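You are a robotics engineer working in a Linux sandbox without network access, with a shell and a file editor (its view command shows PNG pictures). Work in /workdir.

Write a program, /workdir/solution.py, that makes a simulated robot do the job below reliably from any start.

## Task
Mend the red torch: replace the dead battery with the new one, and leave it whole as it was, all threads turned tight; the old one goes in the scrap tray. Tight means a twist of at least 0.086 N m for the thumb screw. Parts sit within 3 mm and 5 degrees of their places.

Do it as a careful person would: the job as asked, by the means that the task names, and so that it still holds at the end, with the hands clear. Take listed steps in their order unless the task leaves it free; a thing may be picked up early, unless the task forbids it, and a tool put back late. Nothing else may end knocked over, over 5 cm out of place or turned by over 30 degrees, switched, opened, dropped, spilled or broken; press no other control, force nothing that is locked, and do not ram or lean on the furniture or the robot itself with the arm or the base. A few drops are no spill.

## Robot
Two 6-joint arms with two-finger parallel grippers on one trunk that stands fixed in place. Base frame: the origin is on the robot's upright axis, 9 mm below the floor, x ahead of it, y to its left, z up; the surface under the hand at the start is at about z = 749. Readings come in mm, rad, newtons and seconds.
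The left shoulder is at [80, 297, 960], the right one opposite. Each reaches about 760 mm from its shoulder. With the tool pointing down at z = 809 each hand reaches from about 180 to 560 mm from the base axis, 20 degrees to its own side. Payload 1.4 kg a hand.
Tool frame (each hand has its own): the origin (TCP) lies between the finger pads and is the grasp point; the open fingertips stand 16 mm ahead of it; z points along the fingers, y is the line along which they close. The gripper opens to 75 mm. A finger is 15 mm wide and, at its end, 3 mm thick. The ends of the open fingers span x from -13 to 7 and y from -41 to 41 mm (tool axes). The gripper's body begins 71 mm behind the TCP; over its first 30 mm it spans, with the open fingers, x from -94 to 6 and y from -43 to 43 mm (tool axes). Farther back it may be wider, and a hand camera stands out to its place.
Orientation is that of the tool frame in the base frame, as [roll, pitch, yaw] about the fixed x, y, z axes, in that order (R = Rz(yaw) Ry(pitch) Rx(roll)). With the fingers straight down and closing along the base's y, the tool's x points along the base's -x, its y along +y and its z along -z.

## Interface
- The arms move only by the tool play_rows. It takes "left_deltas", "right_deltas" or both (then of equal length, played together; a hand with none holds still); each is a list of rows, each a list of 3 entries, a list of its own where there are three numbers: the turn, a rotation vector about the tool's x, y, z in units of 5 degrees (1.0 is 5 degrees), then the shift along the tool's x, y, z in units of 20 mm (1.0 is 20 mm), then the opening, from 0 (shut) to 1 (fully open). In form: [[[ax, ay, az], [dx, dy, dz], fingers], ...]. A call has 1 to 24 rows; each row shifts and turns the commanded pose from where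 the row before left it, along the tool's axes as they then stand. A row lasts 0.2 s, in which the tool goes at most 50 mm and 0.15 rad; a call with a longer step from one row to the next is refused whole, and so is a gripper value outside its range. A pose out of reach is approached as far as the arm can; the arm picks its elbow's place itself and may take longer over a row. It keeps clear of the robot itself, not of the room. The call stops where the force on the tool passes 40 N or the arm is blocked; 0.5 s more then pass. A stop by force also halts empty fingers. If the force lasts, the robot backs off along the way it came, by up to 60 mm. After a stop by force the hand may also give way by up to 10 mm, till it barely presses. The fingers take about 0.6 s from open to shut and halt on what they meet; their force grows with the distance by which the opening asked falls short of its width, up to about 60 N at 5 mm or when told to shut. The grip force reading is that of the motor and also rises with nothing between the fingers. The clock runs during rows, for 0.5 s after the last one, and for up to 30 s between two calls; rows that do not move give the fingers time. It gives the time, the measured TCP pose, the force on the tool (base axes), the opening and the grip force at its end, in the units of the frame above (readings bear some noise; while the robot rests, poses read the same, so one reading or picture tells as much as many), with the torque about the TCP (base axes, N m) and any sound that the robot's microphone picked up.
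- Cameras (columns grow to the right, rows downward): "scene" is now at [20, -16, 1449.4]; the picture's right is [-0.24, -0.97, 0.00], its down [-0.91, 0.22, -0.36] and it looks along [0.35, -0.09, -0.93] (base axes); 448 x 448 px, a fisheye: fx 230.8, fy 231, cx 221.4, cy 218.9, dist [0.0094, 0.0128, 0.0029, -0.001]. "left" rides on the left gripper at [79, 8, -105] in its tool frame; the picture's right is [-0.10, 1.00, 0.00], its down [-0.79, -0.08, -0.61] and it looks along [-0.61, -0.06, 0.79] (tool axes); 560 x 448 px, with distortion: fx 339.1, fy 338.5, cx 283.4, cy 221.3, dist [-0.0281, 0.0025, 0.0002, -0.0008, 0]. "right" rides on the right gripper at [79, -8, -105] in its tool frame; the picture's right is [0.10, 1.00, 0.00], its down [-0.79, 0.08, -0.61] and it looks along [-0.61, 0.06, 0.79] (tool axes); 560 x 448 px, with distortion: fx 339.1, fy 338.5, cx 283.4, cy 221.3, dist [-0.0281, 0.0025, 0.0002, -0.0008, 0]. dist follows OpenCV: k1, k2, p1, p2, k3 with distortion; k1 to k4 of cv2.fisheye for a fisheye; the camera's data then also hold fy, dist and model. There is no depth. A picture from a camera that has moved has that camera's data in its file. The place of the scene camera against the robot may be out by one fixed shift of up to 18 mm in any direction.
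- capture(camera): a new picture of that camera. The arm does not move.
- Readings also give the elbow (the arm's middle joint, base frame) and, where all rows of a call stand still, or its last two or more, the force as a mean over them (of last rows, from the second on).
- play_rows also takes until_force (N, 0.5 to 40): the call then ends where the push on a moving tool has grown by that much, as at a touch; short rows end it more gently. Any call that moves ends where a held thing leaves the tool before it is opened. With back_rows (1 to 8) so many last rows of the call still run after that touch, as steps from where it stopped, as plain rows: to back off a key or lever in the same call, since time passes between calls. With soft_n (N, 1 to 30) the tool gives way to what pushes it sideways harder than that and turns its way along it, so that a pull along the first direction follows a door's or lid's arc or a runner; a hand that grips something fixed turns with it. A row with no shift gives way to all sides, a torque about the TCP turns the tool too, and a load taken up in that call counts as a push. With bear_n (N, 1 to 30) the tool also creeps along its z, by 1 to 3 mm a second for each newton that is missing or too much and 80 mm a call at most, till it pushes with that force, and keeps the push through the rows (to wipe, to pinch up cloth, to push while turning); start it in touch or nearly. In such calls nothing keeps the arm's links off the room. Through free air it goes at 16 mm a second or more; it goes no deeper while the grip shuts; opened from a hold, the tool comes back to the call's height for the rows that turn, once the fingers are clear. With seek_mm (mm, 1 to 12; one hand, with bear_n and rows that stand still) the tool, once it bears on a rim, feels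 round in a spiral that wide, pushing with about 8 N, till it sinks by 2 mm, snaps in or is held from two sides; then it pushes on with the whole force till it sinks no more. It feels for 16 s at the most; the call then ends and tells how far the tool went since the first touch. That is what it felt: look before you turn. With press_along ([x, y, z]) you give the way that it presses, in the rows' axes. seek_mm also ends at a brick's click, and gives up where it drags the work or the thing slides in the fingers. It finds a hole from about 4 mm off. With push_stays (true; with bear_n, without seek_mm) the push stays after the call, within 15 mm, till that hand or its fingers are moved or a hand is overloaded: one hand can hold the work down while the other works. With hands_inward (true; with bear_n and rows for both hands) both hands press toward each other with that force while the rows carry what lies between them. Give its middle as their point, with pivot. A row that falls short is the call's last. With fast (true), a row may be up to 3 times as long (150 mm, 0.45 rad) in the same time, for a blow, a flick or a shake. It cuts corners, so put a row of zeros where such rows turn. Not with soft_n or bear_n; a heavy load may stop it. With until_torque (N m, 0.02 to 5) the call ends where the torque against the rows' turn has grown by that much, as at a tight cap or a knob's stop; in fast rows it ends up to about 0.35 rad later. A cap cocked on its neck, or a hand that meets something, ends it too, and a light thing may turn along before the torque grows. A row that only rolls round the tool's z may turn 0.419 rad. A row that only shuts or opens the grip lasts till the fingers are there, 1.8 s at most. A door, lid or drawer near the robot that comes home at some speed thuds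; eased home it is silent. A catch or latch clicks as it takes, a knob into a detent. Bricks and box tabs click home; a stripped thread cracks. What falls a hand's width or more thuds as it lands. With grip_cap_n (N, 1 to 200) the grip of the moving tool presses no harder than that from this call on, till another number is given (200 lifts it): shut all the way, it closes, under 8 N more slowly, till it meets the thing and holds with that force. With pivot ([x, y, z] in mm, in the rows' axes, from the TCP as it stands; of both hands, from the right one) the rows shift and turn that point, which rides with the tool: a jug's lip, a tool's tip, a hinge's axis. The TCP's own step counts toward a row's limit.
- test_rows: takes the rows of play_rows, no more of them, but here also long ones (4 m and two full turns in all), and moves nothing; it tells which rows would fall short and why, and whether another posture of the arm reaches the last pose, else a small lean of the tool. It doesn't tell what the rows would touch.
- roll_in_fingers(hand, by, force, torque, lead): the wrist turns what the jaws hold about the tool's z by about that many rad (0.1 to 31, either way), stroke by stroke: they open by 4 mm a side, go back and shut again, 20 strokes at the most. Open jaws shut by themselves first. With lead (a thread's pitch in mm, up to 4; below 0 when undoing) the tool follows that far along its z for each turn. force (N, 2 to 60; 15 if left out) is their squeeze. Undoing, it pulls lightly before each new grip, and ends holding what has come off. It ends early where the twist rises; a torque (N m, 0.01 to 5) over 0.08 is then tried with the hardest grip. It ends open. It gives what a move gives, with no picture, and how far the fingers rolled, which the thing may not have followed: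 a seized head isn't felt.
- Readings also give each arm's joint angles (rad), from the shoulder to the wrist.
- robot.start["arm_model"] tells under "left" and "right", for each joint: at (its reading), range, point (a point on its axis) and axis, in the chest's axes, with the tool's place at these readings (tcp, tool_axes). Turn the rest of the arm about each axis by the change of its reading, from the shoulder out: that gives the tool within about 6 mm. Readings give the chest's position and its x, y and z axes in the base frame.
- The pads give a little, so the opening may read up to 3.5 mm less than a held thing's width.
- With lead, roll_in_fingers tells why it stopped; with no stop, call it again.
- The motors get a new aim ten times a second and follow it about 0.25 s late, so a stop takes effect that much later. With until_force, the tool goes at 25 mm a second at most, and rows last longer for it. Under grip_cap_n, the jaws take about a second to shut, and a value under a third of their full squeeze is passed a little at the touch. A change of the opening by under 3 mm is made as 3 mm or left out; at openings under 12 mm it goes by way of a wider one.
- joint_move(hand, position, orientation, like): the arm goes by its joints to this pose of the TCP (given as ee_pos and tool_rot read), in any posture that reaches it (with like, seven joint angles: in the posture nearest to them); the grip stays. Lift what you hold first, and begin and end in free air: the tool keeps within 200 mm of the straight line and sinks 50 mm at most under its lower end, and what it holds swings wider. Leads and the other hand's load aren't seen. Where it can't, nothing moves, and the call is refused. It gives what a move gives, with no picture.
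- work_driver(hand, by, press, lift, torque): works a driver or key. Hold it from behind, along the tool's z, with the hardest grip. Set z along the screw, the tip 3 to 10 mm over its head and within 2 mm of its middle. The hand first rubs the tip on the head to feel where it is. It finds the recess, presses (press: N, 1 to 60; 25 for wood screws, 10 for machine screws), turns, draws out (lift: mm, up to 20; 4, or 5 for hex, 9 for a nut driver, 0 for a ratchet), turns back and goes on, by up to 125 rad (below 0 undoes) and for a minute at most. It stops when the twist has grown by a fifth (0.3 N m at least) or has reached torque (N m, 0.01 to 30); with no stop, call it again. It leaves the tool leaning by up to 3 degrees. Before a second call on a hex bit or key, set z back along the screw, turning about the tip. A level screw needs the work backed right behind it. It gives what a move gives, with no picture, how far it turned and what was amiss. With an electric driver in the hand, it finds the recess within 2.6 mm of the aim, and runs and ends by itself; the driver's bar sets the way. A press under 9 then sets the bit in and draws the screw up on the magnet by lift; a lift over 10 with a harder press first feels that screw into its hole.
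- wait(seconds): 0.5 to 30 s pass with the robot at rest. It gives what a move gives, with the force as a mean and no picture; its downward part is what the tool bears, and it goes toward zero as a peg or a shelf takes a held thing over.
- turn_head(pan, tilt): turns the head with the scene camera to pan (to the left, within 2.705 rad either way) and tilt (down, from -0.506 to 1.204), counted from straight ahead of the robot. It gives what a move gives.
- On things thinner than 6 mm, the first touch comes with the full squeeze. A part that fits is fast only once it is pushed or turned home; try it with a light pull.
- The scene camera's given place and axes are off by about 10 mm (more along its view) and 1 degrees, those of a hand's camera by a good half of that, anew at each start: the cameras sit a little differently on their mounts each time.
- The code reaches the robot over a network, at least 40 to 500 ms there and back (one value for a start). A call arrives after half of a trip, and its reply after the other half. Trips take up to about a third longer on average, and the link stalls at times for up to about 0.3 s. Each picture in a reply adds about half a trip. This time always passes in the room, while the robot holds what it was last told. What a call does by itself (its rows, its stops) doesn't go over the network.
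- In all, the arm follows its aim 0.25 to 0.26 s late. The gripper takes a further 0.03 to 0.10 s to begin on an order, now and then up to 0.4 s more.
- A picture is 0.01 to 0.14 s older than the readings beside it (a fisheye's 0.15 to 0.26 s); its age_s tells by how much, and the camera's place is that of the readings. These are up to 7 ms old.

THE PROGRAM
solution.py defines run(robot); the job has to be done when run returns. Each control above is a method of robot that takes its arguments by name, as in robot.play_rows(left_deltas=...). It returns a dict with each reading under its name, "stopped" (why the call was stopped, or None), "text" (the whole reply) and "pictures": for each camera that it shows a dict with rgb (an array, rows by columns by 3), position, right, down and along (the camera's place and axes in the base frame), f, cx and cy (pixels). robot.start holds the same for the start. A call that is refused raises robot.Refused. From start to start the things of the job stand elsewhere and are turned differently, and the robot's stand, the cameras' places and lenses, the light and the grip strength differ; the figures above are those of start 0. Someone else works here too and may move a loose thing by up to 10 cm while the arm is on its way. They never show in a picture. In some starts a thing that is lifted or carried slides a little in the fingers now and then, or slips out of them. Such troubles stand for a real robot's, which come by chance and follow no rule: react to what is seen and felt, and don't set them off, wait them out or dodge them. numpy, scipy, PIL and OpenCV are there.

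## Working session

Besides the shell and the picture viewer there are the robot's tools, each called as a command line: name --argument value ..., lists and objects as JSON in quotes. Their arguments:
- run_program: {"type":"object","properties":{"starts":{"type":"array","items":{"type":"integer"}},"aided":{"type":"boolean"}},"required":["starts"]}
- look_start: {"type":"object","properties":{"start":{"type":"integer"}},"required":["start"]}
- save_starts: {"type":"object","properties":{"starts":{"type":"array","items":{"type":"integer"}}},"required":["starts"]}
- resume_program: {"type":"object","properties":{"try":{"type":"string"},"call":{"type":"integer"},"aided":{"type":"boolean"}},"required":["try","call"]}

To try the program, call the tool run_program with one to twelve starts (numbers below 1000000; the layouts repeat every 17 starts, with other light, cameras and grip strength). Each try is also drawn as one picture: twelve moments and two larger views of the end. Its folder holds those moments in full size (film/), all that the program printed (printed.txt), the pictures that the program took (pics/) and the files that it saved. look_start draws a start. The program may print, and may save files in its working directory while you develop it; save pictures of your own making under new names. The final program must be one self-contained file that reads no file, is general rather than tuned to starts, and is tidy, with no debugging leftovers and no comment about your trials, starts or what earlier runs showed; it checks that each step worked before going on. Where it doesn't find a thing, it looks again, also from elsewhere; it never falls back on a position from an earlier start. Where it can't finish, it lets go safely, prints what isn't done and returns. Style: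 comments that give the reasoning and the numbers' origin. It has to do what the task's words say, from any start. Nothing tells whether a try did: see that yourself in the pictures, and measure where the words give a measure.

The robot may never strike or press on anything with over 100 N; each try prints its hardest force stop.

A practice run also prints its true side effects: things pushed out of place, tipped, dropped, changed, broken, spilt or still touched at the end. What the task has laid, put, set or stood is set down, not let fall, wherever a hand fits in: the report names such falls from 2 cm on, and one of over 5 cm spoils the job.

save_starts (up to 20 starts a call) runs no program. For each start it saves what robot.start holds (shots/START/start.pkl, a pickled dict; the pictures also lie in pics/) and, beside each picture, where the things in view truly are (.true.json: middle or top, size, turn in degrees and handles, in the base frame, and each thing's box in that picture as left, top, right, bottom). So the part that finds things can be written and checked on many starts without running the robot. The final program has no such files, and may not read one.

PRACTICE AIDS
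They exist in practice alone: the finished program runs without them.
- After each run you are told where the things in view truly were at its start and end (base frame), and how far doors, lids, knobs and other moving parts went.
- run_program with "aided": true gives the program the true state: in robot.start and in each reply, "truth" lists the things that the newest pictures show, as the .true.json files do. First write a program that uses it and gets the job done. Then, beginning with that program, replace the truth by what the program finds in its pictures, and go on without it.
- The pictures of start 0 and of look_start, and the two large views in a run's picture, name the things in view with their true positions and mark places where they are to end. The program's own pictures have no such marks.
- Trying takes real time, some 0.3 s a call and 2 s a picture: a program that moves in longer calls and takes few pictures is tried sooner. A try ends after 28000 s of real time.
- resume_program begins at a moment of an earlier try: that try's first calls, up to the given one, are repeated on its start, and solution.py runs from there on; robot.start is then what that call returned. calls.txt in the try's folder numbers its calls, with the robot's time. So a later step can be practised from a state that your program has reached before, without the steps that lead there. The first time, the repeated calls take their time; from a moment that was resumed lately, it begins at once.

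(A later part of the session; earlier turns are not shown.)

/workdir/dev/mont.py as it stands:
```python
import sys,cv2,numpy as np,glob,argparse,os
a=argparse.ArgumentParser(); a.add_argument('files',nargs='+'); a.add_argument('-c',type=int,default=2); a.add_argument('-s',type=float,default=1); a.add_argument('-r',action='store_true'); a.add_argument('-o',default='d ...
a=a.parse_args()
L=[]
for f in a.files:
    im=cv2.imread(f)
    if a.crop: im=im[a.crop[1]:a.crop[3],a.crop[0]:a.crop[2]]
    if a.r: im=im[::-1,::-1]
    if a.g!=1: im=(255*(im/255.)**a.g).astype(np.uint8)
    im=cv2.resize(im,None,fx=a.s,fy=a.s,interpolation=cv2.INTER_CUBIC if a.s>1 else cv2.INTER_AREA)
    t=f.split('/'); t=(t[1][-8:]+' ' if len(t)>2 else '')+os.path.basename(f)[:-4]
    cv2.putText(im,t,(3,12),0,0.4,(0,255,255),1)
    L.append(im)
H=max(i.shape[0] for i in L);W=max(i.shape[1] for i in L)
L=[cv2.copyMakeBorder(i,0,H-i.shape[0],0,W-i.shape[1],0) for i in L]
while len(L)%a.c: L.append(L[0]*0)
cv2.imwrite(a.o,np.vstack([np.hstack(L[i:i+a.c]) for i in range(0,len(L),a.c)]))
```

View /workdir/dev/m.png

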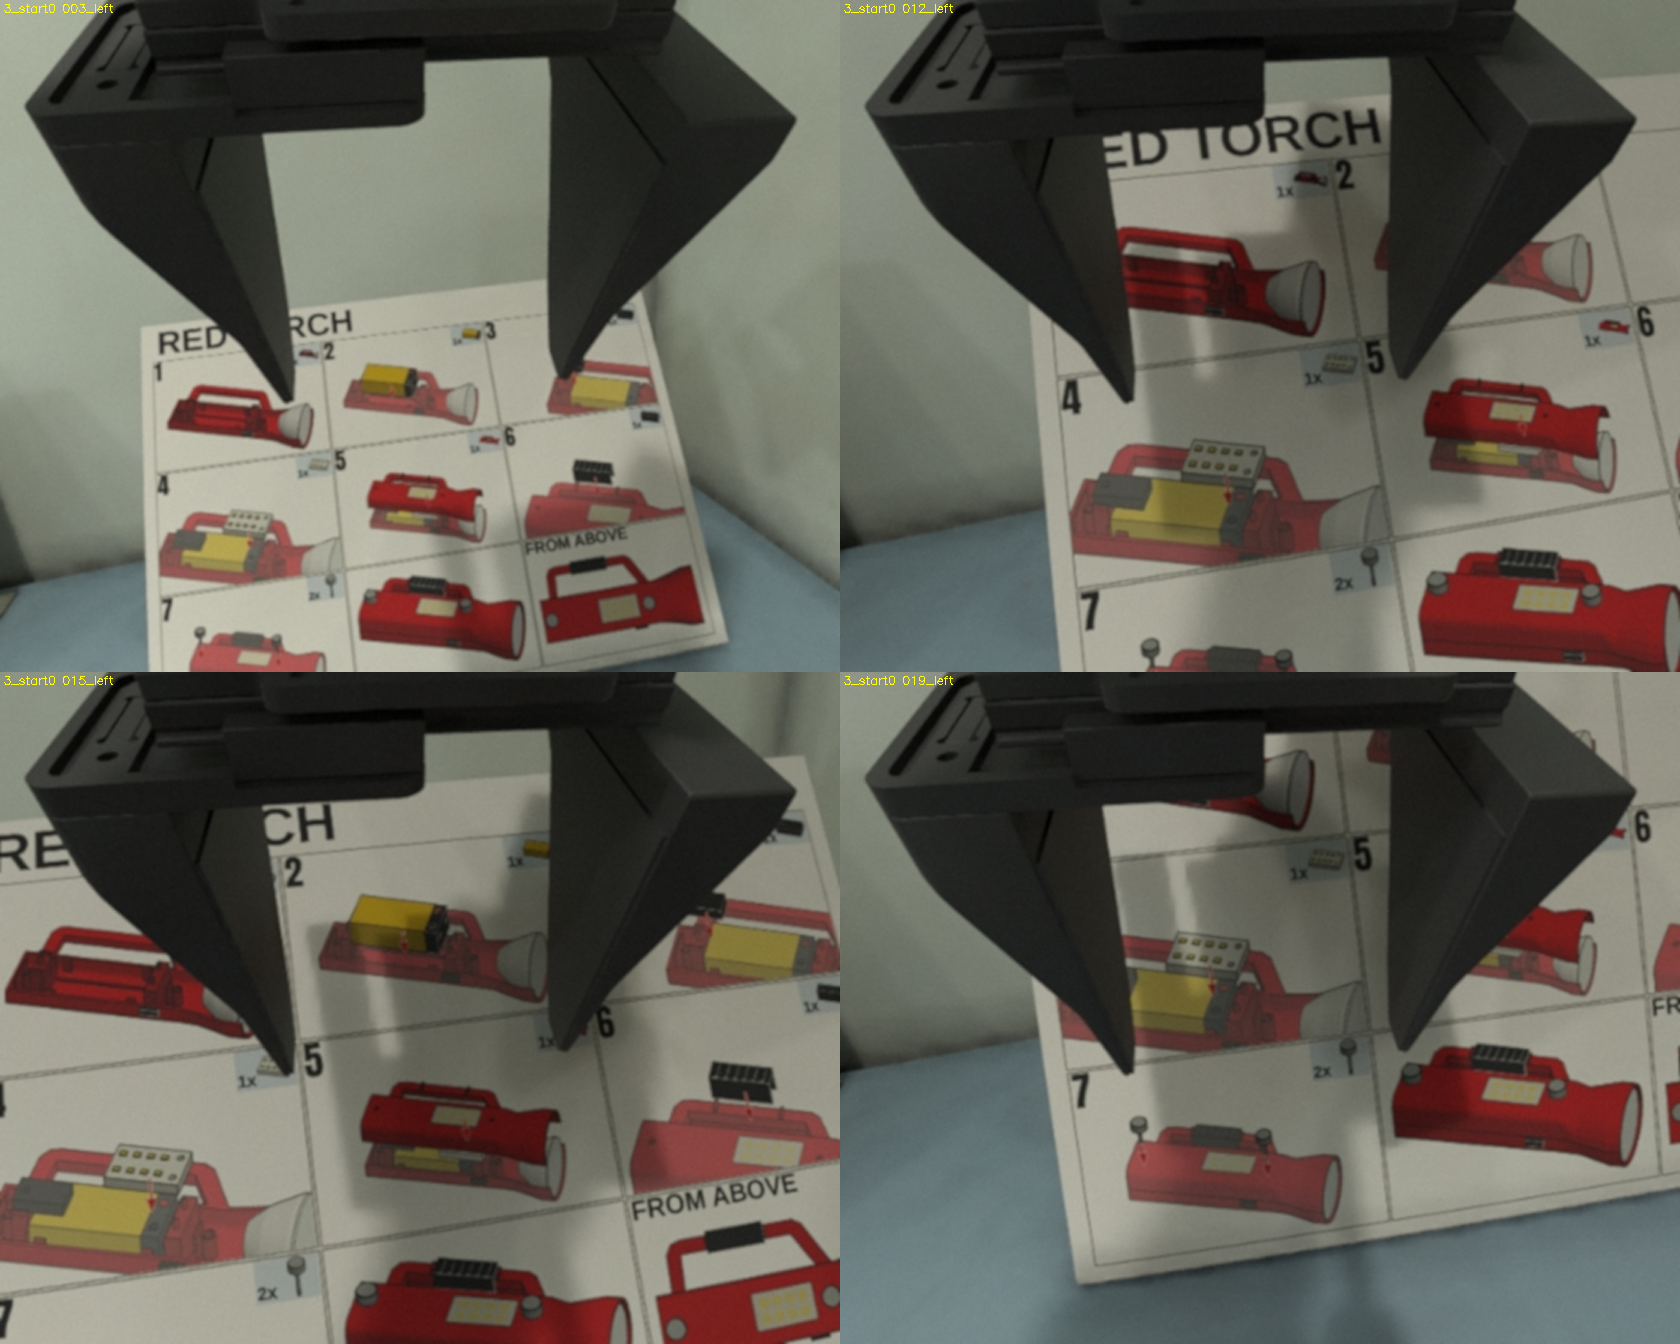

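View /workdir/dev/m2.png

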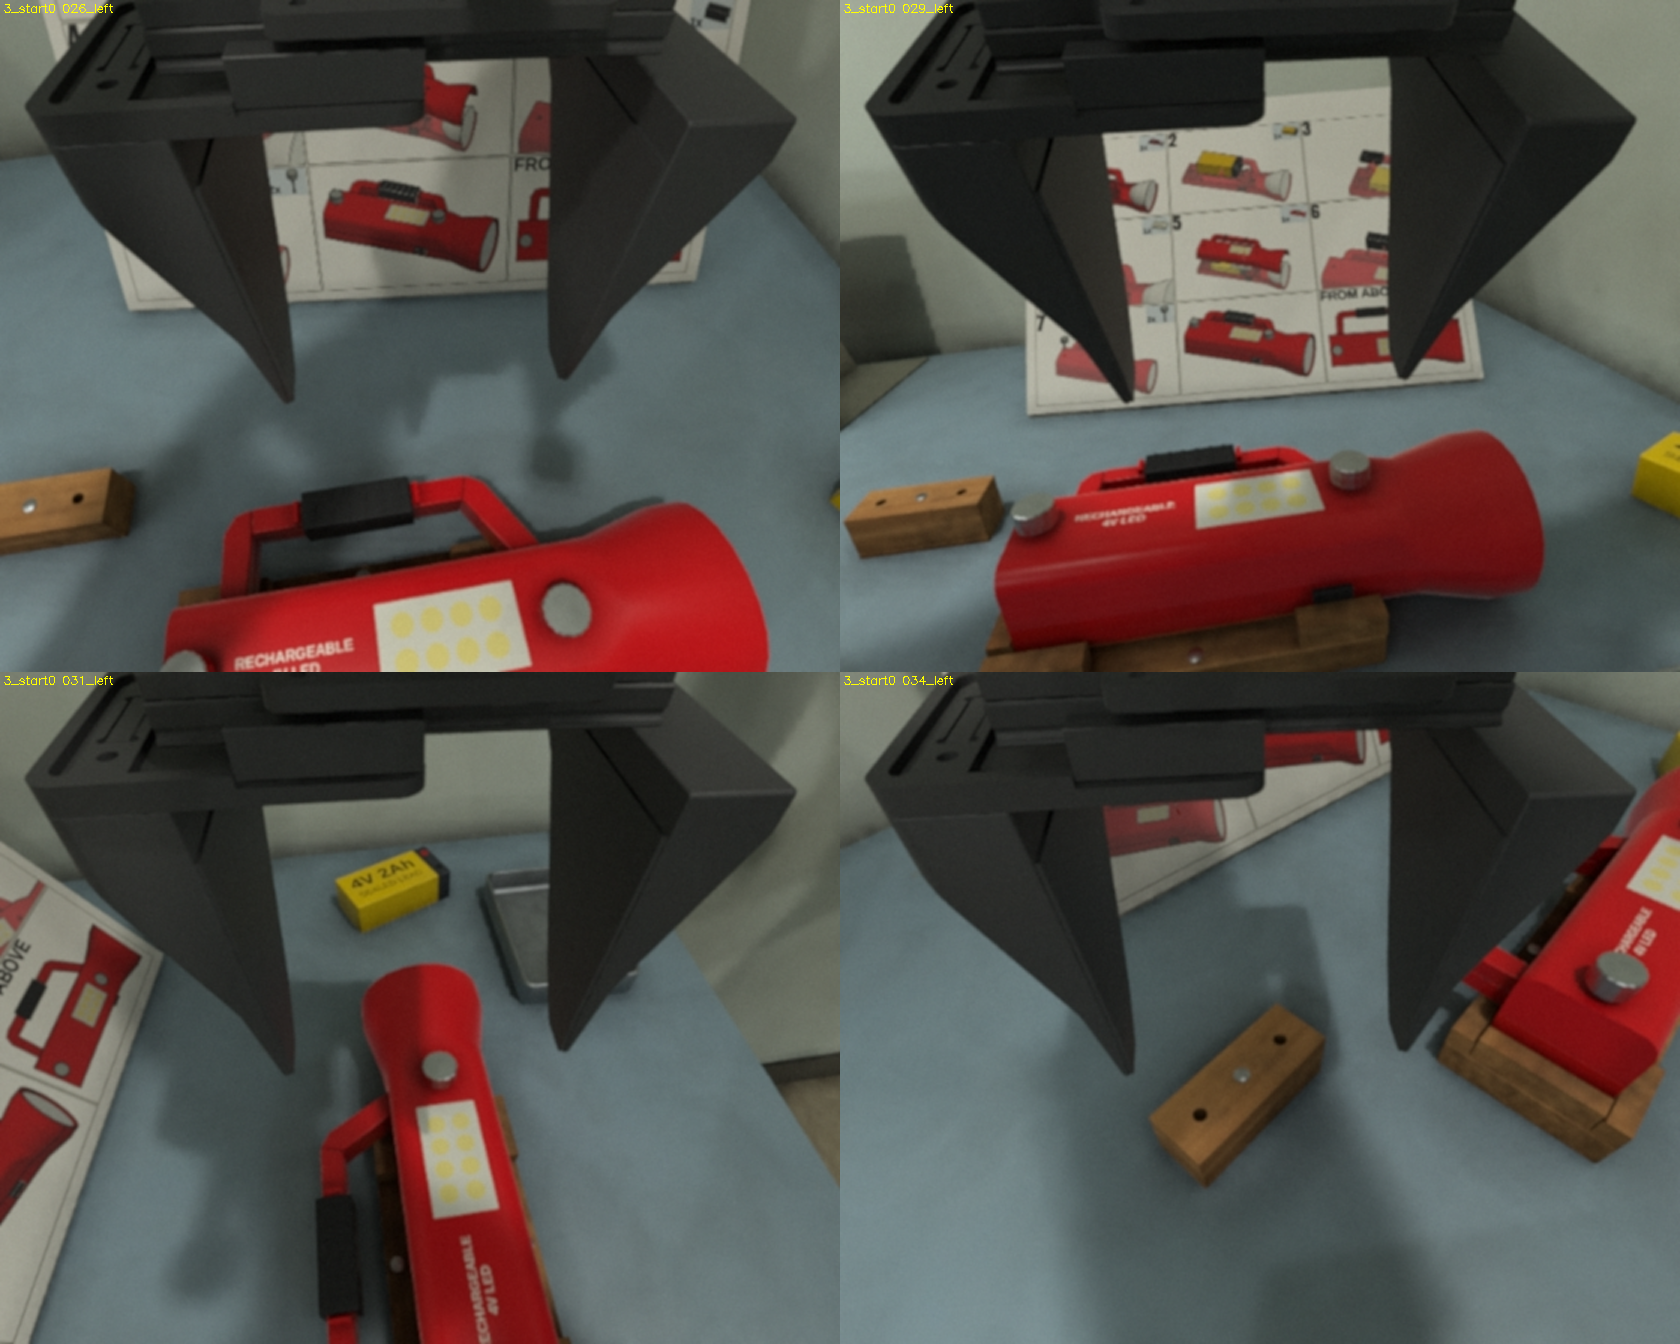

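```bash
cd /workdir && cat > dev/kin0.py <<'E'
import pickle,numpy as np,re,ast
from scipy.spatial.transform import Rotation as Rot
np.set_printoptions(precision=3,suppress=True,linewidth=160)
def fk(m,q,allp=False):
    R=np.eye(3);t=np.zeros(3);P=[];A=[]
    for a,p,at,qi in zip(m['axis'],m['point'],m['at'],q):
        a=np.array(a);p=np.array(p)
        P.append(R@p+t);A.append(R@a)
        if not a.any(): continue
        Ri=Rot.from_rotvec(a/np.linalg.norm(a)*(qi-at)).as_matrix()
        t=R@(p-Ri@p)+t;R=R@Ri
    r=R@m['tcp']+t,R@np.array(m['tool_axes']).T
    return r+(np.array(P),np.array(A)) if allp else r
for s in (0,1,5):
  d=pickle.load(open(f'shots/{s}/start.pkl','rb'))
  for h in ('left','right'):
    m=d['arm_model'][h]
    p,R,P,A=fk(m,[0,0,0,np.pi/2,np.pi/2,np.pi/2,0],True)
    print(s,h,p,R.ravel())
    if s==0: print(np.c_[P,A])
d=pickle.load(open(f'shots/0/start.pkl','rb'))
for l in open('runs/003_start0/printed.txt'):
    if l.startswith(' t'):
        v=[np.array(ast.literal_eval(x)) for x in re.findall(r'\[.*?\]',l)]
        p,R=fk(d['arm_model'][l.split()[2]],v[4])
        print(p+[0,0,960]-v[0],np.degrees(Rot.from_matrix(R@Rot.from_euler('xyz',v[1]).as_matrix().T).as_rotvec()))
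print('cam in tool')
for s in range(17):
  d=pickle.load(open(f'shots/{s}/start.pkl','rb'))
  for h in ('left','right'):
    c=d['pictures'][h];R=Rot.from_euler('xyz',d[h+'_tool_rot']).as_matrix()
    print(s,h[0],R.T@(c['position']-d[h+'_ee_pos']),R.T@c['right'],R.T@c['along'],c['f'],c['fy'],c['cx'],c['cy'],c['dist'])
E
python3 dev/kin0.py
```

```text
0 left [280.992 300.021  83.678] [-1. -0.  0. -0.  1. -0. -0. -0. -1.]
[[ 60.    300.    -40.9     0.      0.     -1.   ]
 [ 79.991 299.999   0.     -0.      1.      0.   ]
 [ 79.991 299.999   0.      0.      0.      0.   ]
 [ 79.968 299.941 264.027  -0.      1.     -0.   ]
 [324.985 299.974 324.063  -0.      1.     -0.   ]
 [364.463 299.969 250.018   1.      0.      0.   ]
 [324.941 300.051 214.763  -0.      0.      1.   ]]
0 right [ 281.023 -299.985   83.673] [-1. -0. -0. -0.  1.  0.  0.  0. -1.]
[[  60.    -300.     -40.9      0.       0.       1.   ]
 [  80.012 -299.994    0.      -0.       1.       0.   ]
 [  80.012 -299.994    0.       0.       0.       0.   ]
 [  79.934 -299.961  263.977   -0.       1.      -0.   ]
 [ 324.981 -300.002  323.983   -0.       1.      -0.   ]
 [ 364.453 -299.983  249.965   -1.      -0.       0.   ]
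 [ 324.998 -299.979  214.682   -0.       0.      -1.   ]]
1 left [281.039 300.012  83.625] [-1.  0.  0.  0.  1.  0. -0.  0. -1.]
1 right [ 280.945 -299.962   83.68 ] [-1.  0.  0.  0.  1.  0. -0.  0. -1.]
5 left [280.983 299.993  83.66 ] [-1.  0.  0.  0.  1. -0. -0. -0. -1.]
5 right [ 281.039 -299.985   83.689] [-1. -0.  0. -0.  1.  0. -0.  0. -1.]
[-0.175 -0.248 -0.297] [-0.011  0.042 -0.019]
[ 0.057  0.126 -0.151] [-0.072  0.046  0.088]
[0.031 0.017 0.084] [-0.034  0.008 -0.057]
[-0.085  0.228  0.119] [-0.016  0.057 -0.067]
[-0.064  0.433 -0.377] [-0.017  0.115 -0.067]
[ 0.213  0.187 -0.064] [-0.023 -0.032 -0.004]
[-0.079 -0.346  0.653] [ 0.025 -0.005 -0.002]
[ 0.176  0.211 -0.268] [ 0.003  0.037 -0.066]
[0.323 0.374 0.081] [ 0.002 -0.083 -0.068]
[ 0.149  0.294 -0.348] [0.064 0.027 0.034]
[ 0.124 -0.288  0.516] [ 0.086 -0.047 -0.056]
[0.065 0.09  0.163] [-0.007 -0.062  0.044]
[-0.107  0.283  0.159] [-0.091  0.034  0.11 ]
[-0.432 -0.263 -0.039] [0.027 0.089 0.034]
[-0.036 -0.105  0.209] [ 0.025 -0.022  0.034]
cam in tool
0 l [  79.296    6.957 -103.56 ] [-0.096  0.995 -0.   ] [-0.61  -0.058  0.791] 339.1 338.5 283.4 221.3 [-0.028  0.003  0.    -0.001  0.   ]
0 r [  79.513   -7.81  -105.038] [0.099 0.995 0.   ] [-0.609  0.06   0.791] 339.1 338.5 283.4 221.3 [-0.028  0.003  0.    -0.001  0.   ]
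1 l [  79.224    7.152 -103.618] [-0.097  0.995  0.   ] [-0.609 -0.059  0.791] 339.1 338.5 283.4 221.3 [-0.028  0.003  0.    -0.001  0.   ]
1 r [  79.812   -7.816 -104.597] [ 0.098  0.995 -0.001] [-0.608  0.061  0.791] 339.1 338.5 283.4 221.3 [-0.028  0.003  0.    -0.001  0.   ]
2 l [  79.197    7.059 -103.491] [-0.096  0.995 -0.   ] [-0.609 -0.059  0.791] 339.1 338.5 283.4 221.3 [-0.028  0.003  0.    -0.001  0.   ]
2 r [  79.598   -7.535 -105.068] [0.1   0.995 0.001] [-0.609  0.06   0.791] 339.1 338.5 283.4 221.3 [-0.028  0.003  0.    -0.001  0.   ]
3 l [  79.284    7.057 -103.817] [-0.099  0.995  0.001] [-0.609 -0.062  0.791] 339.1 338.5 283.4 221.3 [-0.028  0.003  0.    -0.001  0.   ]
3 r [  79.748   -7.607 -104.857] [0.097 0.995 0.001] [-0.61   0.058  0.79 ] 339.1 338.5 283.4 221.3 [-0.028  0.003  0.    -0.001  0.   ]
4 l [  79.38     7.312 -103.568] [-0.098  0.995 -0.001] [-0.61  -0.059  0.79 ] 339.1 338.5 283.4 221.3 [-0.028  0.003  0.    -0.001  0.   ]
4 r [  79.801   -7.45  -105.034] [ 0.098  0.995 -0.001] [-0.609  0.06   0.791] 339.1 338.5 283.4 221.3 [-0.028  0.003  0.    -0.001  0.   ]
5 l [  79.133    6.927 -103.824] [-0.097  0.995  0.   ] [-0.61 -0.06  0.79] 339.1 338.5 283.4 221.3 [-0.028  0.003  0.    -0.001  0.   ]
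5 r [  79.732   -7.707 -104.794] [0.098 0.995 0.001] [-0.611  0.059  0.789] 339.1 338.5 283.4 221.3 [-0.028  0.003  0.    -0.001  0.   ]
6 l [  79.003    7.269 -103.977] [-0.098  0.995  0.003] [-0.609 -0.062  0.791] 339.1 338.5 283.4 221.3 [-0.028  0.003  0.    -0.001  0.   ]
6 r [  77.018   -7.211 -101.996] [0.098 0.995 0.002] [-0.608  0.058  0.792] 339.1 338.5 283.4 221.3 [-0.028  0.003  0.    -0.001  0.   ]
7 l [  79.103    6.857 -103.827] [-0.096  0.995  0.002] [-0.61 -0.06  0.79] 339.1 338.5 283.4 221.3 [-0.028  0.003  0.    -0.001  0.   ]
7 r [  79.737   -7.581 -104.929] [0.098 0.995 0.002] [-0.61   0.059  0.79 ] 339.1 338.5 283.4 221.3 [-0.028  0.003  0.    -0.001  0.   ]
8 l [  79.16     7.207 -103.702] [-0.097  0.995 -0.001] [-0.61  -0.059  0.79 ] 339.1 338.5 283.4 221.3 [-0.028  0.003  0.    -0.001  0.   ]
8 r [  79.429   -7.486 -105.206] [ 0.099  0.995 -0.001] [-0.608  0.061  0.792] 339.1 338.5 283.4 221.3 [-0.028  0.003  0.    -0.001  0.   ]
9 l [  79.171    7.184 -103.688] [-0.098  0.995  0.001] [-0.61 -0.06  0.79] 339.1 338.5 283.4 221.3 [-0.028  0.003  0.    -0.001  0.   ]
9 r [  79.648   -7.238 -105.009] [0.097 0.995 0.001] [-0.61   0.058  0.79 ] 339.1 338.5 283.4 221.3 [-0.028  0.003  0.    -0.001  0.   ]
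10 l [  78.984    6.783 -103.449] [-0.097  0.995 -0.002] [-0.608 -0.057  0.792] 339.1 338.5 283.4 221.3 [-0.028  0.003  0.    -0.001  0.   ]
10 r [  79.608   -7.417 -104.657] [ 0.099  0.995 -0.003] [-0.609  0.063  0.791] 339.1 338.5 283.4 221.3 [-0.028  0.003  0.    -0.001  0.   ]
11 l [  79.499    7.243 -103.712] [-0.098  0.995  0.   ] [-0.609 -0.06   0.79 ] 339.1 338.5 283.4 221.3 [-0.028  0.003  0.    -0.001  0.   ]
11 r [  79.355   -7.855 -105.009] [ 0.097  0.995 -0.   ] [-0.609  0.059  0.791] 339.1 338.5 283.4 221.3 [-0.028  0.003  0.    -0.001  0.   ]
12 l [  79.108    6.952 -103.831] [-0.095  0.995 -0.002] [-0.608 -0.057  0.792] 339.1 338.5 283.4 221.3 [-0.028  0.003  0.    -0.001  0.   ]
12 r [  79.501   -7.873 -104.885] [ 0.1    0.995 -0.002] [-0.609  0.063  0.791] 339.1 338.5 283.4 221.3 [-0.028  0.003  0.    -0.001  0.   ]
13 l [  79.35     7.062 -103.617] [-0.097  0.995  0.001] [-0.611 -0.061  0.79 ] 339.1 338.5 283.4 221.3 [-0.028  0.003  0.    -0.001  0.   ]
13 r [  79.749   -7.648 -104.994] [0.097 0.995 0.   ] [-0.61   0.059  0.79 ] 339.1 338.5 283.4 221.3 [-0.028  0.003  0.    -0.001  0.   ]
14 l [  79.301    6.96  -103.974] [-0.097  0.995  0.001] [-0.609 -0.06   0.791] 339.1 338.5 283.4 221.3 [-0.028  0.003  0.    -0.001  0.   ]
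14 r [  79.691   -7.671 -104.87 ] [0.097 0.995 0.   ] [-0.609  0.059  0.791] 339.1 338.5 283.4 221.3 [-0.028  0.003  0.    -0.001  0.   ]
15 l [  79.281    6.875 -103.743] [-0.097  0.995 -0.002] [-0.609 -0.058  0.791] 339.1 338.5 283.4 221.3 [-0.028  0.003  0.    -0.001  0.   ]
15 r [  79.682   -7.508 -105.068] [ 0.097  0.995 -0.001] [-0.609  0.06   0.791] 339.1 338.5 283.4 221.3 [-0.028  0.003  0.    -0.001  0.   ]
16 l [  79.517    6.953 -103.772] [-0.097  0.995 -0.001] [-0.609 -0.059  0.791] 339.1 338.5 283.4 221.3 [-0.028  0.003  0.    -0.001  0.   ]
16 r [  79.412   -7.551 -104.974] [ 0.098  0.995 -0.001] [-0.608  0.061  0.791] 339.1 338.5 283.4 221.3 [-0.028  0.003  0.    -0.001  0.   ]
```

```bash
cd /workdir && mkdir -p src && cat > dev/lib1.py <<'E'
import numpy as np, cv2, pickle, time
from scipy.spatial.transform import Rotation as Rot
np.set_printoptions(precision=2, suppress=True, linewidth=160)
def Rz(a): return Rot.from_euler('z',a).as_matrix()
def Ry(a): return Rot.from_euler('y',a).as_matrix()
def Rx(a): return Rot.from_euler('x',a).as_matrix()
DOWN=np.diag([-1.,1,-1])
def tool(yaw,pitch=0,roll=0): # pitch>0 fingers point forward
    return Rz(np.radians(yaw))@Ry(-np.radians(pitch))@Rx(np.radians(roll))@DOWN
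LO=np.array([-2.58,-1.535,0.30,-1.535,0.035,-2.059]);HI=np.array([3.01,2.059,3.05,1.535,3.10,2.059])
def ik(h,p,R):
    s=1 if h=='left' else -1
    W=np.asarray(p)+R@[-44,0,-166.3]-[60,300*s,960]
    az=np.arctan2(W[1],W[0])
    ph,r5,r6=Rot.from_matrix(Rz(-az)@R@DOWN).as_euler('YXZ')
    r=np.hypot(*W[:2])-20+74*np.sin(ph); z=W[2]+74*np.cos(ph)
    a,b=264,np.hypot(245,60)
    c=(r*r+z*z-a*a-b*b)/(2*a*b)
    if abs(c)>1: return None
    e=np.arccos(c)
    q2=np.arctan2(r,z)-np.arctan2(b*np.sin(e),a+b*np.cos(e)); q3=e+np.arctan2(60,245)
    q=np.array([-s*az,q2,q3,ph+np.pi-q2-q3,np.pi/2+s*r5,s*r6])
    return q
def ok(h,p,R,m=0.03):
    q=ik(h,p,R)
    return q is not None and (q>LO+m).all() and (q<HI-m).all()
class Bot:
    def __init__(s,robot):
        s.r=robot; s.last=robot.start; s.log=[('start',{},dict(robot.start))]; s.truth={}; s.note(robot.start)
    def note(s,o):
        t=o.get('truth')
        if t:
            for x in (t['things'] if isinstance(t,dict) else t):
                if 'centre' in x: s.truth[x['name']]=x
    def pose(s,h):
        return np.array(s.last[h+'_ee_pos'],float), Rot.from_euler('xyz',s.last[h+'_tool_rot']).as_matrix()
    def call(s,name,**k):
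        o=getattr(s.r,name)(**k)
        s.last={**s.last,**o}; s.log.append((name,k,o)); s.note(o)
        return o
    def save(s): pickle.dump(s.log,open('log.pkl','wb'))
    def show(s,h,tag=''):
        l=s.last
        print(len(s.log)-1,tag,'t',l['clock'],h[0],l[h+'_ee_pos'],l[h+'_tool_rot'],'F',l[h+'_wrist_force'],'M',l[h+'_moment'],'op',l[h+'_opening'],l[h+'_grip_force'],l['stopped'] or '')
    def rows(s,p0,R0,p1,R1,g,v=30,w=0.12):
        rv=Rot.from_matrix(R0.T@R1).as_rotvec()
        n=int(max(1,np.ceil(np.linalg.norm(p1-p0)/v),np.ceil(np.linalg.norm(rv)/w)))
        out=[];R=R0
        for i in range(n):
            out.append([(np.degrees(rv/n)/5).tolist(),(R.T@(p1-p0)/n/20).tolist(),g])
            R=R@Rot.from_rotvec(rv/n).as_matrix()
        return out
    def move(s,h,p,R,g=1.0,v=30,quiet=False,**k):
        p0,R0=s.pose(h)
        rows=s.rows(p0,R0,np.array(p,float),R,g,v)
        for i in range(0,len(rows),24):
            o=s.call('play_rows',**{h+'_deltas':rows[i:i+24]},**k)
        p0,R0=s.pose(h)
        if not quiet: s.show(h,'err %s %s'%(p0-p,np.degrees(Rot.from_matrix(R0@R.T).as_rotvec())))
        return o
    def step(s,h,d,g=1.0,n=1,**k):
        p0,R0=s.pose(h)
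        return s.call('play_rows',**{h+'_deltas':[[[0,0,0],(R0.T@np.array(d,float)/20/n).tolist(),g]]*n},**k)
def lookpose(h,tgt,yaw,pitch,dist,up=0.25,roll=0):
    s=1 if h=='left' else -1
    R=tool(yaw,pitch,roll)
    a=R@(np.array([-0.61,-0.06*s,0.79])-up*np.array([-0.79,-0.08*s,-0.61])); a/=np.linalg.norm(a)
    return np.array(tgt)-a*dist-R@[79,8*s,-105.],R
def run(robot):
    b=Bot(robot)
    try: main(b)
    finally: b.save()
E
cat dev/lib1.py > solution.py; cat >> solution.py <<'E'
def plan(c):
    rng=np.random.default_rng(1); out={}
    for h,n,yaws in (('left',22,(-125,85)),('right',10,(-40,130))):
        L=[]
        for y in np.linspace(*yaws,n):
            for k in range(2000):
                p,R=lookpose(h,c+rng.normal(0,10,3),y,rng.uniform(-25,40),rng.uniform(190,290),0.22,rng.uniform(-30,30))
                if ok(h,p,R,0.06) and p[2]>c[2]+75 and (p+R@[100,0,-105])[2]>c[2]+90: L.append((p,R)); break
        out[h]=L
    return out
def main(b):
    c=np.array(b.truth['case cover']['centre'])-[0,0,10]
    P=plan(c)
    b.move('right',[280,-250,1000],tool(0,10))
    b.move('left',[380,200,900],tool(-40,20))
    for i in range(3): b.step('left',[0,0,0]); b.show('left','zero')
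    for ax in range(3):
        for d in (1,1,1,1,-1,-1,-1,-1,-1,-1,3,3,-3,-3):
            p0,R0=b.pose('left'); v=np.eye(3)[ax]*d; b.step('left',v); p1,R1=b.pose('left'); print(v,p1-p0,np.degrees(Rot.from_matrix(R1@R0.T).as_rotvec()),b.last['left_wrist_force'])
    for h in ('left','right'):
        for p,R in P[h]:
            b.move(h,p,R,quiet=True); b.call('capture',camera=h)
        b.move(h,[280,300 if h=='left' else -250,950],tool(0,10))
        for g in (0.7,0.4,0.15,0):
            b.step(h,[0,0,0],g,n=3); b.call('capture',camera=h); b.show(h)
E
python3 -c "
from solution import *
P=plan(np.array([442,164,799.]));print(len(P['left']),len(P['right']))
print(ik('left',[378.5, 111.2, 920.6],Rot.from_euler('xyz',[-3.131, 0.522, -2.456]).as_matrix()),ik('right',[269.5, -40.7, 992.3],DOWN))"
```

```text
22 10
[0.65 0.3  1.72 0.98 2.07 1.3 ] [0.8  0.35 1.36 1.43 1.57 0.8 ]
```

run_program --starts '[0]' --aided true

```text
start 0: the program ran to its end; ended at 139 s after 129 calls; force stops 0; side effects: none; picture: runs/004_start0/film.png
truly, at the start (base frame, mm): new battery middle [600.0, -52.0, 764.0], turned -117.0 degrees; case cover middle [442.0, 164.0, 809.0], turned -51.0 degrees; grip clip middle [456.0, 222.0, 793.0], turned -51.0 degrees; thumb screw middle [366.0, 234.0, 808.0], turned -51.0 degrees; scrap tray top [459.0, -76.0, 753.0], turned -51.0 degrees; torch body middle [442.0, 164.0, 786.0], turned -51.0 degrees; scrap tray middle [459.0, -76.0, 762.0], turned -51.0 degrees; leaflet middle [694.0, 335.0, 882.0], turned -57.0 degrees; brown mailer right lid wing middle [196.0, 575.0, 751.0], turned to 0.0 degrees (shut 90.0, open 0.0)
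truly, at the end (base frame, mm): new battery middle [600.0, -52.0, 764.0], turned -117.0 degrees; case cover middle [442.0, 164.0, 809.0], turned -51.0 degrees; grip clip middle [456.0, 222.0, 793.0], turned -51.0 degrees; thumb screw middle [366.0, 234.0, 808.0], turned -51.0 degrees; thumb screw middle [456.0, 124.0, 808.0], turned -51.0 degrees; scrap tray top [459.0, -76.0, 753.0], turned -51.0 degrees; torch body middle [442.0, 164.0, 786.0], turned -51.0 degrees; scrap tray middle [459.0, -76.0, 762.0], turned -51.0 degrees; brown mailer right lid wing middle [196.0, 575.0, 751.0], turned to 0.0 degrees (shut 90.0, open 0.0); brown mailer back wall middle [73.0, 597.0, 751.0], turned to -0.0 degrees (shut 90.0, open 0.0); brown mailer middle [9.0, 544.0, 751.0], turned -51.0 degrees; brown mailer lid middle [136.0, 649.0, 751.0], turned to -0.0 degrees (shut 90.0, open 0.0); leaflet middle [694.0, 335.0, 882.0], turned -57.0 degrees; brown mailer front wall middle [-55.0, 492.0, 751.0], turned to 0.0 degrees (shut 90.0, open 0.0)
truly, parts that move: brown mailer right lid wing turns from 90 (shut) to 0 (open) degrees: 0 at the start, 0 to 0 on the way, 0 at the end; brown mailer back wall turns from 90 (shut) to 0 (open) degrees: -0 at the start, -0 to -0 on the way, -0 at the end; brown mailer lid turns from 90 (shut) to 0 (open) degrees: -0 at the start, -0 to -0 on the way, -0 at the end; brown mailer front wall turns from 90 (shut) to 0 (open) degrees: 0 at the start, 0 to 0 on the way, 0 at the end; brown mailer right inner wall turns from 90 (shut) to 0 (open) degrees: -0 at the start, -0 to -0 on the way, -0 at the end; brown mailer right wall top turns from 90 (shut) to 0 (open) degrees: -0 at the start, -0 to -0 on the way, -0 at the end; brown mailer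 right outer wall turns from 90 (shut) to 0 (open) degrees: -0 at the start, -0 to -0 on the way, -0 at the end; brown mailer right back ear turns from 90 (shut) to 0 (open) degrees: 0 at the start, 0 to 0 on the way, 0 at the end
-1. -0.] [ 0.1  0.  -0.1] [0. 0. 0.] [0.3, 1.0, -1.0]
[-0. -1. -0.] [-0.4 -1.   0. ] [-0.05  0.04 -0.02] [-0.1, 0.2, -1.0]
[0. 3. 0.] [0.4 1.7 0.6] [ 0.05 -0.04  0.14] [1.2, -0.9, -1.1]
[0. 3. 0.] [ 0.8  2.7 -0.4] [-0.    0.    0.11] [1.7, -0.7, -0.3]
[-0. -3. -0.] [-0.4 -1.5  0.2] [ 0.   -0.   -0.11] [1.4, -0.4, 0.5]
[-0. -3. -0.] [-1.  -3.2 -0.2] [-0.04  0.03 -0.13] [-0.3, -0.4, 0.0]
[0. 0. 1.] [ 0.7 -0.7  1.3] [-0.11 -0.13 -0.  ] [-4.8, 1.9, -1.4]
[0. 0. 1.] [0.5 0.6 0.8] [0. 0. 0.] [0.6, 0.1, -0.2]
[0. 0. 1.] [ 0.4 -0.6  0.9] [0. 0. 0.] [0.3, 0.9, 0.2]
[0. 0. 1.] [-1.   0.2  0. ] [-0.05  0.12  0.19] [-2.5, -0.1, -1.4]
[-0. -0. -1.] [ 0.1 -0.5  0. ] [ 0.   -0.   -0.11] [0.2, -0.8, -0.7]
[-0. -0. -1.] [0.  0.  0.1] [0. 0. 0.] [2.2, -1.0, 0.6]
[-0. -0. -1.] [ 0.2  0.  -0.5] [ 0.01 -0.08  0.02] [1.7, 0.3, 1.4]
[-0. -0. -1.] [ 0.4 -0.4 -0.8] [-0.03 -0.2  -0.08] [4.3, -0.3, 1.5]
[-0. -0. -1.] [-0.6  0.4 -1.1] [ 0.02  0.21 -0.04] [0.4, -0.2, 0.8]
[-0. -0. -1.] [ 0.5 -0.3 -0.7] [-0.06 -0.25  0.04] [0.4, 0.2, 1.3]
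[0. 0. 3.] [-1.3  1.3  0.5] [0.09 0.37 0.17] [-4.5, 1.0, -1.6]
[0. 0. 3.] [ 0.  -1.   2.5] [ 0.11  0.13 -0.11] [-1.9, 1.3, -3.3]
[-0. -0. -3.] [1.9 0.4 0.1] [-0.17 -0.38  0.04] [0.1, -0.5, 1.3]
[-0. -0. -3.] [-0.9 -0.9 -3.2] [ 0.   -0.08 -0.09] [0.1, 0.0, 2.9]
92 err [-0.8 -1.2 -4.4] [ 0.09 -0.03  0.05] t 96.3 l [279.2, 298.8, 945.6] [3.14, 0.175, -3.141] F [1.3, -0.7, -0.3] M [0.04, -0.02, 0.04] op 75.0 0.1 
94  t 97.8 l [278.0, 298.3, 945.1] [3.14, 0.168, -3.142] F [-1.1, -0.5, -0.9] M [-0.03, -0.05, 0.02] op 53.0 0.2 
96  t 99.7 l [278.0, 298.1, 945.1] [3.14, 0.168, 3.14] F [-0.8, 0.6, -1.1] M [-0.03, 0.03, -0.02] op 30.0 0.0 
98  t 101.7 l [278.0, 298.6, 945.1] [3.14, 0.168, 3.14] F [-0.5, -0.2, 0.0] M [-0.02, 0.01, 0.03] op 11.0 0.1 
100  t 103.6 l [278.0, 298.5, 945.1] [3.14, 0.168, 3.14] F [-0.5, 0.6, 0.5] M [0.01, -0.02, 0.02] op 0.0 46.0 
121 err [ 4.3  0.3 -0.7] [-0.6  -0.2   0.39] t 131.0 r [284.3, -249.7, 949.3] [-3.131, 0.178, -3.133] F [-3.2, 1.3, -2.4] M [-0.02, -0.12, 0.05] op 75.0 0.0 
123  t 132.6 r [284.0, -249.7, 949.3] [-3.129, 0.178, -3.133] F [1.8, 1.0, 0.1] M [0.01, 0.0, -0.03] op 53.0 0.0 
125  t 134.5 r [283.5, -249.9, 949.3] [-3.129, 0.178, -3.131] F [1.6, 0.7, 1.4] M [0.02, -0.01, 0.01] op 30.0 0.1 
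127  t 136.5 r [283.5, -249.9, 949.3] [-3.129, 0.178, -3.131] F [0.0, 0.1, 1.1] M [0.01, 0.01, 0.0] op 11.0 0.0 
129  t 138.4 r [283.5, -249.8, 949.3] [-3.129, 0.178, -3.131] F [0.1, 0.5, 0.2] M [0.01, 0.04, -0.03] op 0.0 46.3
```

```bash
cd /workdir; ls runs runs/004*; head -50 runs/004*/printed.txt
```

```text
runs:
002_start1
003_start0
004_start0

runs/004_start0:
calls.txt
film
film.png
log.pkl
pics
printed.txt
solution.py
1 err [0.1 3.  0.3] [-0.37  0.2  -0.39] t 2.1 r [280.1, -247.0, 1000.3] [-3.135, 0.171, 3.136] F [2.1, 0.9, 1.5] M [-0.05, 0.01, -0.09] op 75.0 0.0 
2 err [ 0.2 -0.9  2.1] [-0.04 -0.18  0.41] t 4.2 l [380.2, 199.1, 902.1] [3.14, 0.352, 2.45] F [4.6, -1.0, 1.5] M [-0.03, 0.11, 0.05] op 75.0 0.1 
3 zero t 5.2 l [380.2, 199.2, 901.9] [3.14, 0.353, 2.452] F [0.0, -1.0, -0.3] M [0.01, 0.01, 0.03] op 75.0 0.0 
4 zero t 6.1 l [380.2, 199.2, 901.9] [3.14, 0.353, 2.452] F [0.0, 0.6, 0.9] M [-0.01, -0.02, 0.06] op 75.0 0.0 
5 zero t 7.1 l [380.2, 199.2, 901.9] [3.14, 0.353, 2.452] F [0.0, -0.3, 1.1] M [-0.05, 0.03, 0.02] op 75.0 0.0 
[1. 0. 0.] [ 0.2  0.4 -0.1] [ 0.   -0.   -0.06] [-0.9, 0.6, 0.5]
[1. 0. 0.] [ 0.8  0.2 -1.2] [ 0.07  0.09 -0.  ] [-2.7, 1.1, -0.7]
[1. 0. 0.] [ 0.7 -0.1 -1. ] [ 0.07  0.09 -0.06] [-2.4, -0.2, -0.7]
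[1. 0. 0.] [ 0.5 -0.1 -0.2] [0. 0. 0.] [-1.8, 1.1, 0.3]
[-1. -0. -0.] [0.1 0.2 0. ] [0. 0. 0.] [-0.8, -0.5, -0.1]
[-1. -0. -0.] [-0.5  0.5 -0.4] [ 0.07  0.09 -0.  ] [-0.4, -0.2, -1.2]
[-1. -0. -0.] [-1.  -0.1  0.1] [-0.04 -0.04 -0.06] [0.5, -0.1, 0.3]
[-1. -0. -0.] [-1.1 -0.3 -1. ] [ 0.07  0.09 -0.  ] [2.3, 0.3, 0.7]
[-1. -0. -0.] [-0.2  0.   1.3] [-0.11 -0.13 -0.11] [1.8, -0.7, 1.6]
[-1. -0. -0.] [-0.9  0.8  0.5] [-0.    0.    0.11] [1.5, 0.3, -0.9]
[3. 0. 0.] [ 1.3 -0.2  0.2] [ 0.01 -0.16  0.04] [-1.8, -0.7, 0.2]
[3. 0. 0.] [ 2.7 -0.6 -0.5] [0. 0. 0.] [-1.8, -0.9, -0.3]
[-3. -0. -0.] [-1.6  0.3 -0.2] [ 0.06  0.25 -0.04] [1.6, 0.0, -0.2]
[-3. -0. -0.] [-3.   0.3  0.1] [ 0.   -0.   -0.11] [1.4, -0.4, 0.0]
[0. 1. 0.] [-0.4  1.3 -1. ] [0.04 0.04 0.11] [2.0, -1.3, -0.2]
[0. 1. 0.] [0.2 0.7 0. ] [ 0.   -0.   -0.11] [-0.9, -0.3, -0.3]
[0. 1. 0.] [0.1 0.3 0.2] [0. 0. 0.] [0.4, -1.5, 0.4]
[0. 1. 0.] [ 0.  -0.1  0. ] [0. 0. 0.] [1.8, -1.0, 0.4]
[-0. -1. -0.] [0. 0. 0.] [0. 0. 0.] [1.7, -0.3, 0.1]
[-0. -1. -0.] [-0.2 -0.6 -0.1] [0. 0. 0.] [1.1, -0.1, -1.0]
[-0. -1. -0.] [-0.1 -0.9 -0.2] [ 0.04  0.04 -0.23] [0.0, 0.7, 0.5]
[-0. -1. -0.] [-0.3 -1.   0.4] [-0.04 -0.04  0.11] [-0.5, 0.1, -1.1]
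[-0. -1. -0.] [ 0.1  0.  -0.1] [0. 0. 0.] [0.3, 1.0, -1.0]
[-0. -1. -0.] [-0.4 -1.   0. ] [-0.05  0.04 -0.02] [-0.1, 0.2, -1.0]
[0. 3. 0.] [0.4 1.7 0.6] [ 0.05 -0.04  0.14] [1.2, -0.9, -1.1]
[0. 3. 0.] [ 0.8  2.7 -0.4] [-0.    0.    0.11] [1.7, -0.7, -0.3]
[-0. -3. -0.] [-0.4 -1.5  0.2] [ 0.   -0.   -0.11] [1.4, -0.4, 0.5]
[-0. -3. -0.] [-1.  -3.2 -0.2] [-0.04  0.03 -0.13] [-0.3, -0.4, 0.0]
[0. 0. 1.] [ 0.7 -0.7  1.3] [-0.11 -0.13 -0.  ] [-4.8, 1.9, -1.4]
[0. 0. 1.] [0.5 0.6 0.8] [0. 0. 0.] [0.6, 0.1, -0.2]
[0. 0. 1.] [ 0.4 -0.6  0.9] [0. 0. 0.] [0.3, 0.9, 0.2]
[0. 0. 1.] [-1.   0.2  0. ] [-0.05  0.12  0.19] [-2.5, -0.1, -1.4]
[-0. -0. -1.] [ 0.1 -0.5  0. ] [ 0.   -0.   -0.11] [0.2, -0.8, -0.7]
[-0. -0. -1.] [0.  0.  0.1] [0. 0. 0.] [2.2, -1.0, 0.6]
[-0. -0. -1.] [ 0.2  0.  -0.5] [ 0.01 -0.08  0.02] [1.7, 0.3, 1.4]
[-0. -0. -1.] [ 0.4 -0.4 -0.8] [-0.03 -0.2  -0.08] [4.3, -0.3, 1.5]
[-0. -0. -1.] [-0.6  0.4 -1.1] [ 0.02  0.21 -0.04] [0.4, -0.2, 0.8]
[-0. -0. -1.] [ 0.5 -0.3 -0.7] [-0.06 -0.25  0.04] [0.4, 0.2, 1.3]
[0. 0. 3.] [-1.3  1.3  0.5] [0.09 0.37 0.17] [-4.5, 1.0, -1.6]
[0. 0. 3.] [ 0.  -1.   2.5] [ 0.11  0.13 -0.11] [-1.9, 1.3, -3.3]
[-0. -0. -3.] [1.9 0.4 0.1] [-0.17 -0.38  0.04] [0.1, -0.5, 1.3]
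[-0. -0. -3.] [-0.9 -0.9 -3.2] [ 0.   -0.08 -0.09] [0.1, 0.0, 2.9]
92 err [-0.8 -1.2 -4.4] [ 0.09 -0.03  0.05] t 96.3 l [279.2, 298.8, 945.6] [3.14, 0.175, -3.141] F [1.3, -0.7, -0.3] M [0.04, -0.02, 0.04] op 75.0 0.1 
94  t 97.8 l [278.0, 298.3, 945.1] [3.14, 0.168, -3.142] F [-1.1, -0.5, -0.9] M [-0.03, -0.05, 0.02] op 53.0 0.2 
96  t 99.7 l [278.0, 298.1, 945.1] [3.14, 0.168, 3.14] F [-0.8, 0.6, -1.1] M [-0.03, 0.03, -0.02] op 30.0 0.0 
```

```bash
cd /workdir && cat > dev/cmdchk.py <<'E'
import pickle,sys,numpy as np
from scipy.spatial.transform import Rotation as Rot
np.set_printoptions(precision=2,suppress=True,linewidth=160)
L=pickle.load(open(sys.argv[1],'rb'))
h='left'
def pose(o): return np.array(o[h+'_ee_pos']),Rot.from_euler('xyz',o[h+'_tool_rot']).as_matrix()
p,R=pose(L[0][2])
for i,(n,k,o) in enumerate(L):
    if n=='play_rows' and h+'_deltas' in k:
        for a,d,g in k[h+'_deltas']:
            p=p+R@np.array(d)*20; R=R@Rot.from_rotvec(np.radians(np.array(a)*5)).as_matrix()
        pm,Rm=pose(o)
        if i%3==0: print(i,pm-p,np.degrees(Rot.from_matrix(Rm@R.T).as_rotvec()))
print(L[49][0],L[49][2].keys(), L[49][2]['text'])
E
python3 dev/cmdchk.py runs/004_start0/log.pkl; python3 dev/mont.py -r -s 0.5 -c 6 $(ls runs/004_start0/pics/*t.png | tail -n +3)
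```

```text
3 [ 0.2 -0.7  1.9] [-0.08 -0.23  0.52]
6 [-0.6  -0.29  1.8 ] [-0.08 -0.23  0.46]
9 [-1.6  -0.27 -0.59] [ 0.07 -0.05  0.41]
12 [ 0.    0.31 -0.89] [ 0.1  -0.01  0.35]
15 [ 0.8   0.79 -0.09] [ 0.07 -0.05  0.35]
18 [ 0.2   0.31 -0.59] [0.14 0.04 0.35]
21 [-0.01  0.59 -1.48] [0.18 0.08 0.23]
24 [ 0.09 -0.21 -1.28] [0.18 0.08 0.23]
27 [-0.51  0.29 -1.19] [0.18 0.08 0.12]
30 [-0.41 -0.01 -0.69] [0.18 0.08 0.23]
33 [-0.99  0.99 -1.09] [0.14 0.11 0.1 ]
36 [ 0.61  0.29 -1.09] [ 0.03 -0.02  0.1 ]
39 [-0.29 -0.01  0.01] [-0.03  0.1   0.17]
42 [-0.29 -0.01  0.61] [-0.02  0.02  0.08]
45 [-1.09 -0.01 -2.09] [0.12 0.28 0.17]
48 [0.63 0.73 0.81] [-0.04  0.03  0.49]
54 [-1.2   0.38 -0.21] [-0.36 -0.14 -0.29]
60 [-1.06 -0.08  1.81] [0.34 0.07 0.42]
66 [-0.1  -0.74 -0.64] [-0.22  0.14  0.07]
72 [-0.83  0.78 -1.39] [ 0.03  0.37 -0.3 ]
78 [ 1.62 -0.53  3.61] [ 0.09 -0.73  0.24]
84 [ 1.69 -1.04 -0.38] [0.09 0.07 0.05]
90 [ 1.1  -1.68  4.83] [-0.21 -0.27  0.03]
93 [-1.31 -3.2  -1.16] [-0.12  0.1   0.03]
99 [-1.31 -3.   -1.16] [-0.12  0.1  -0.04]
capture dict_keys(['stopped', 'text', 'taken', 'truth', 'pictures']) taken
```

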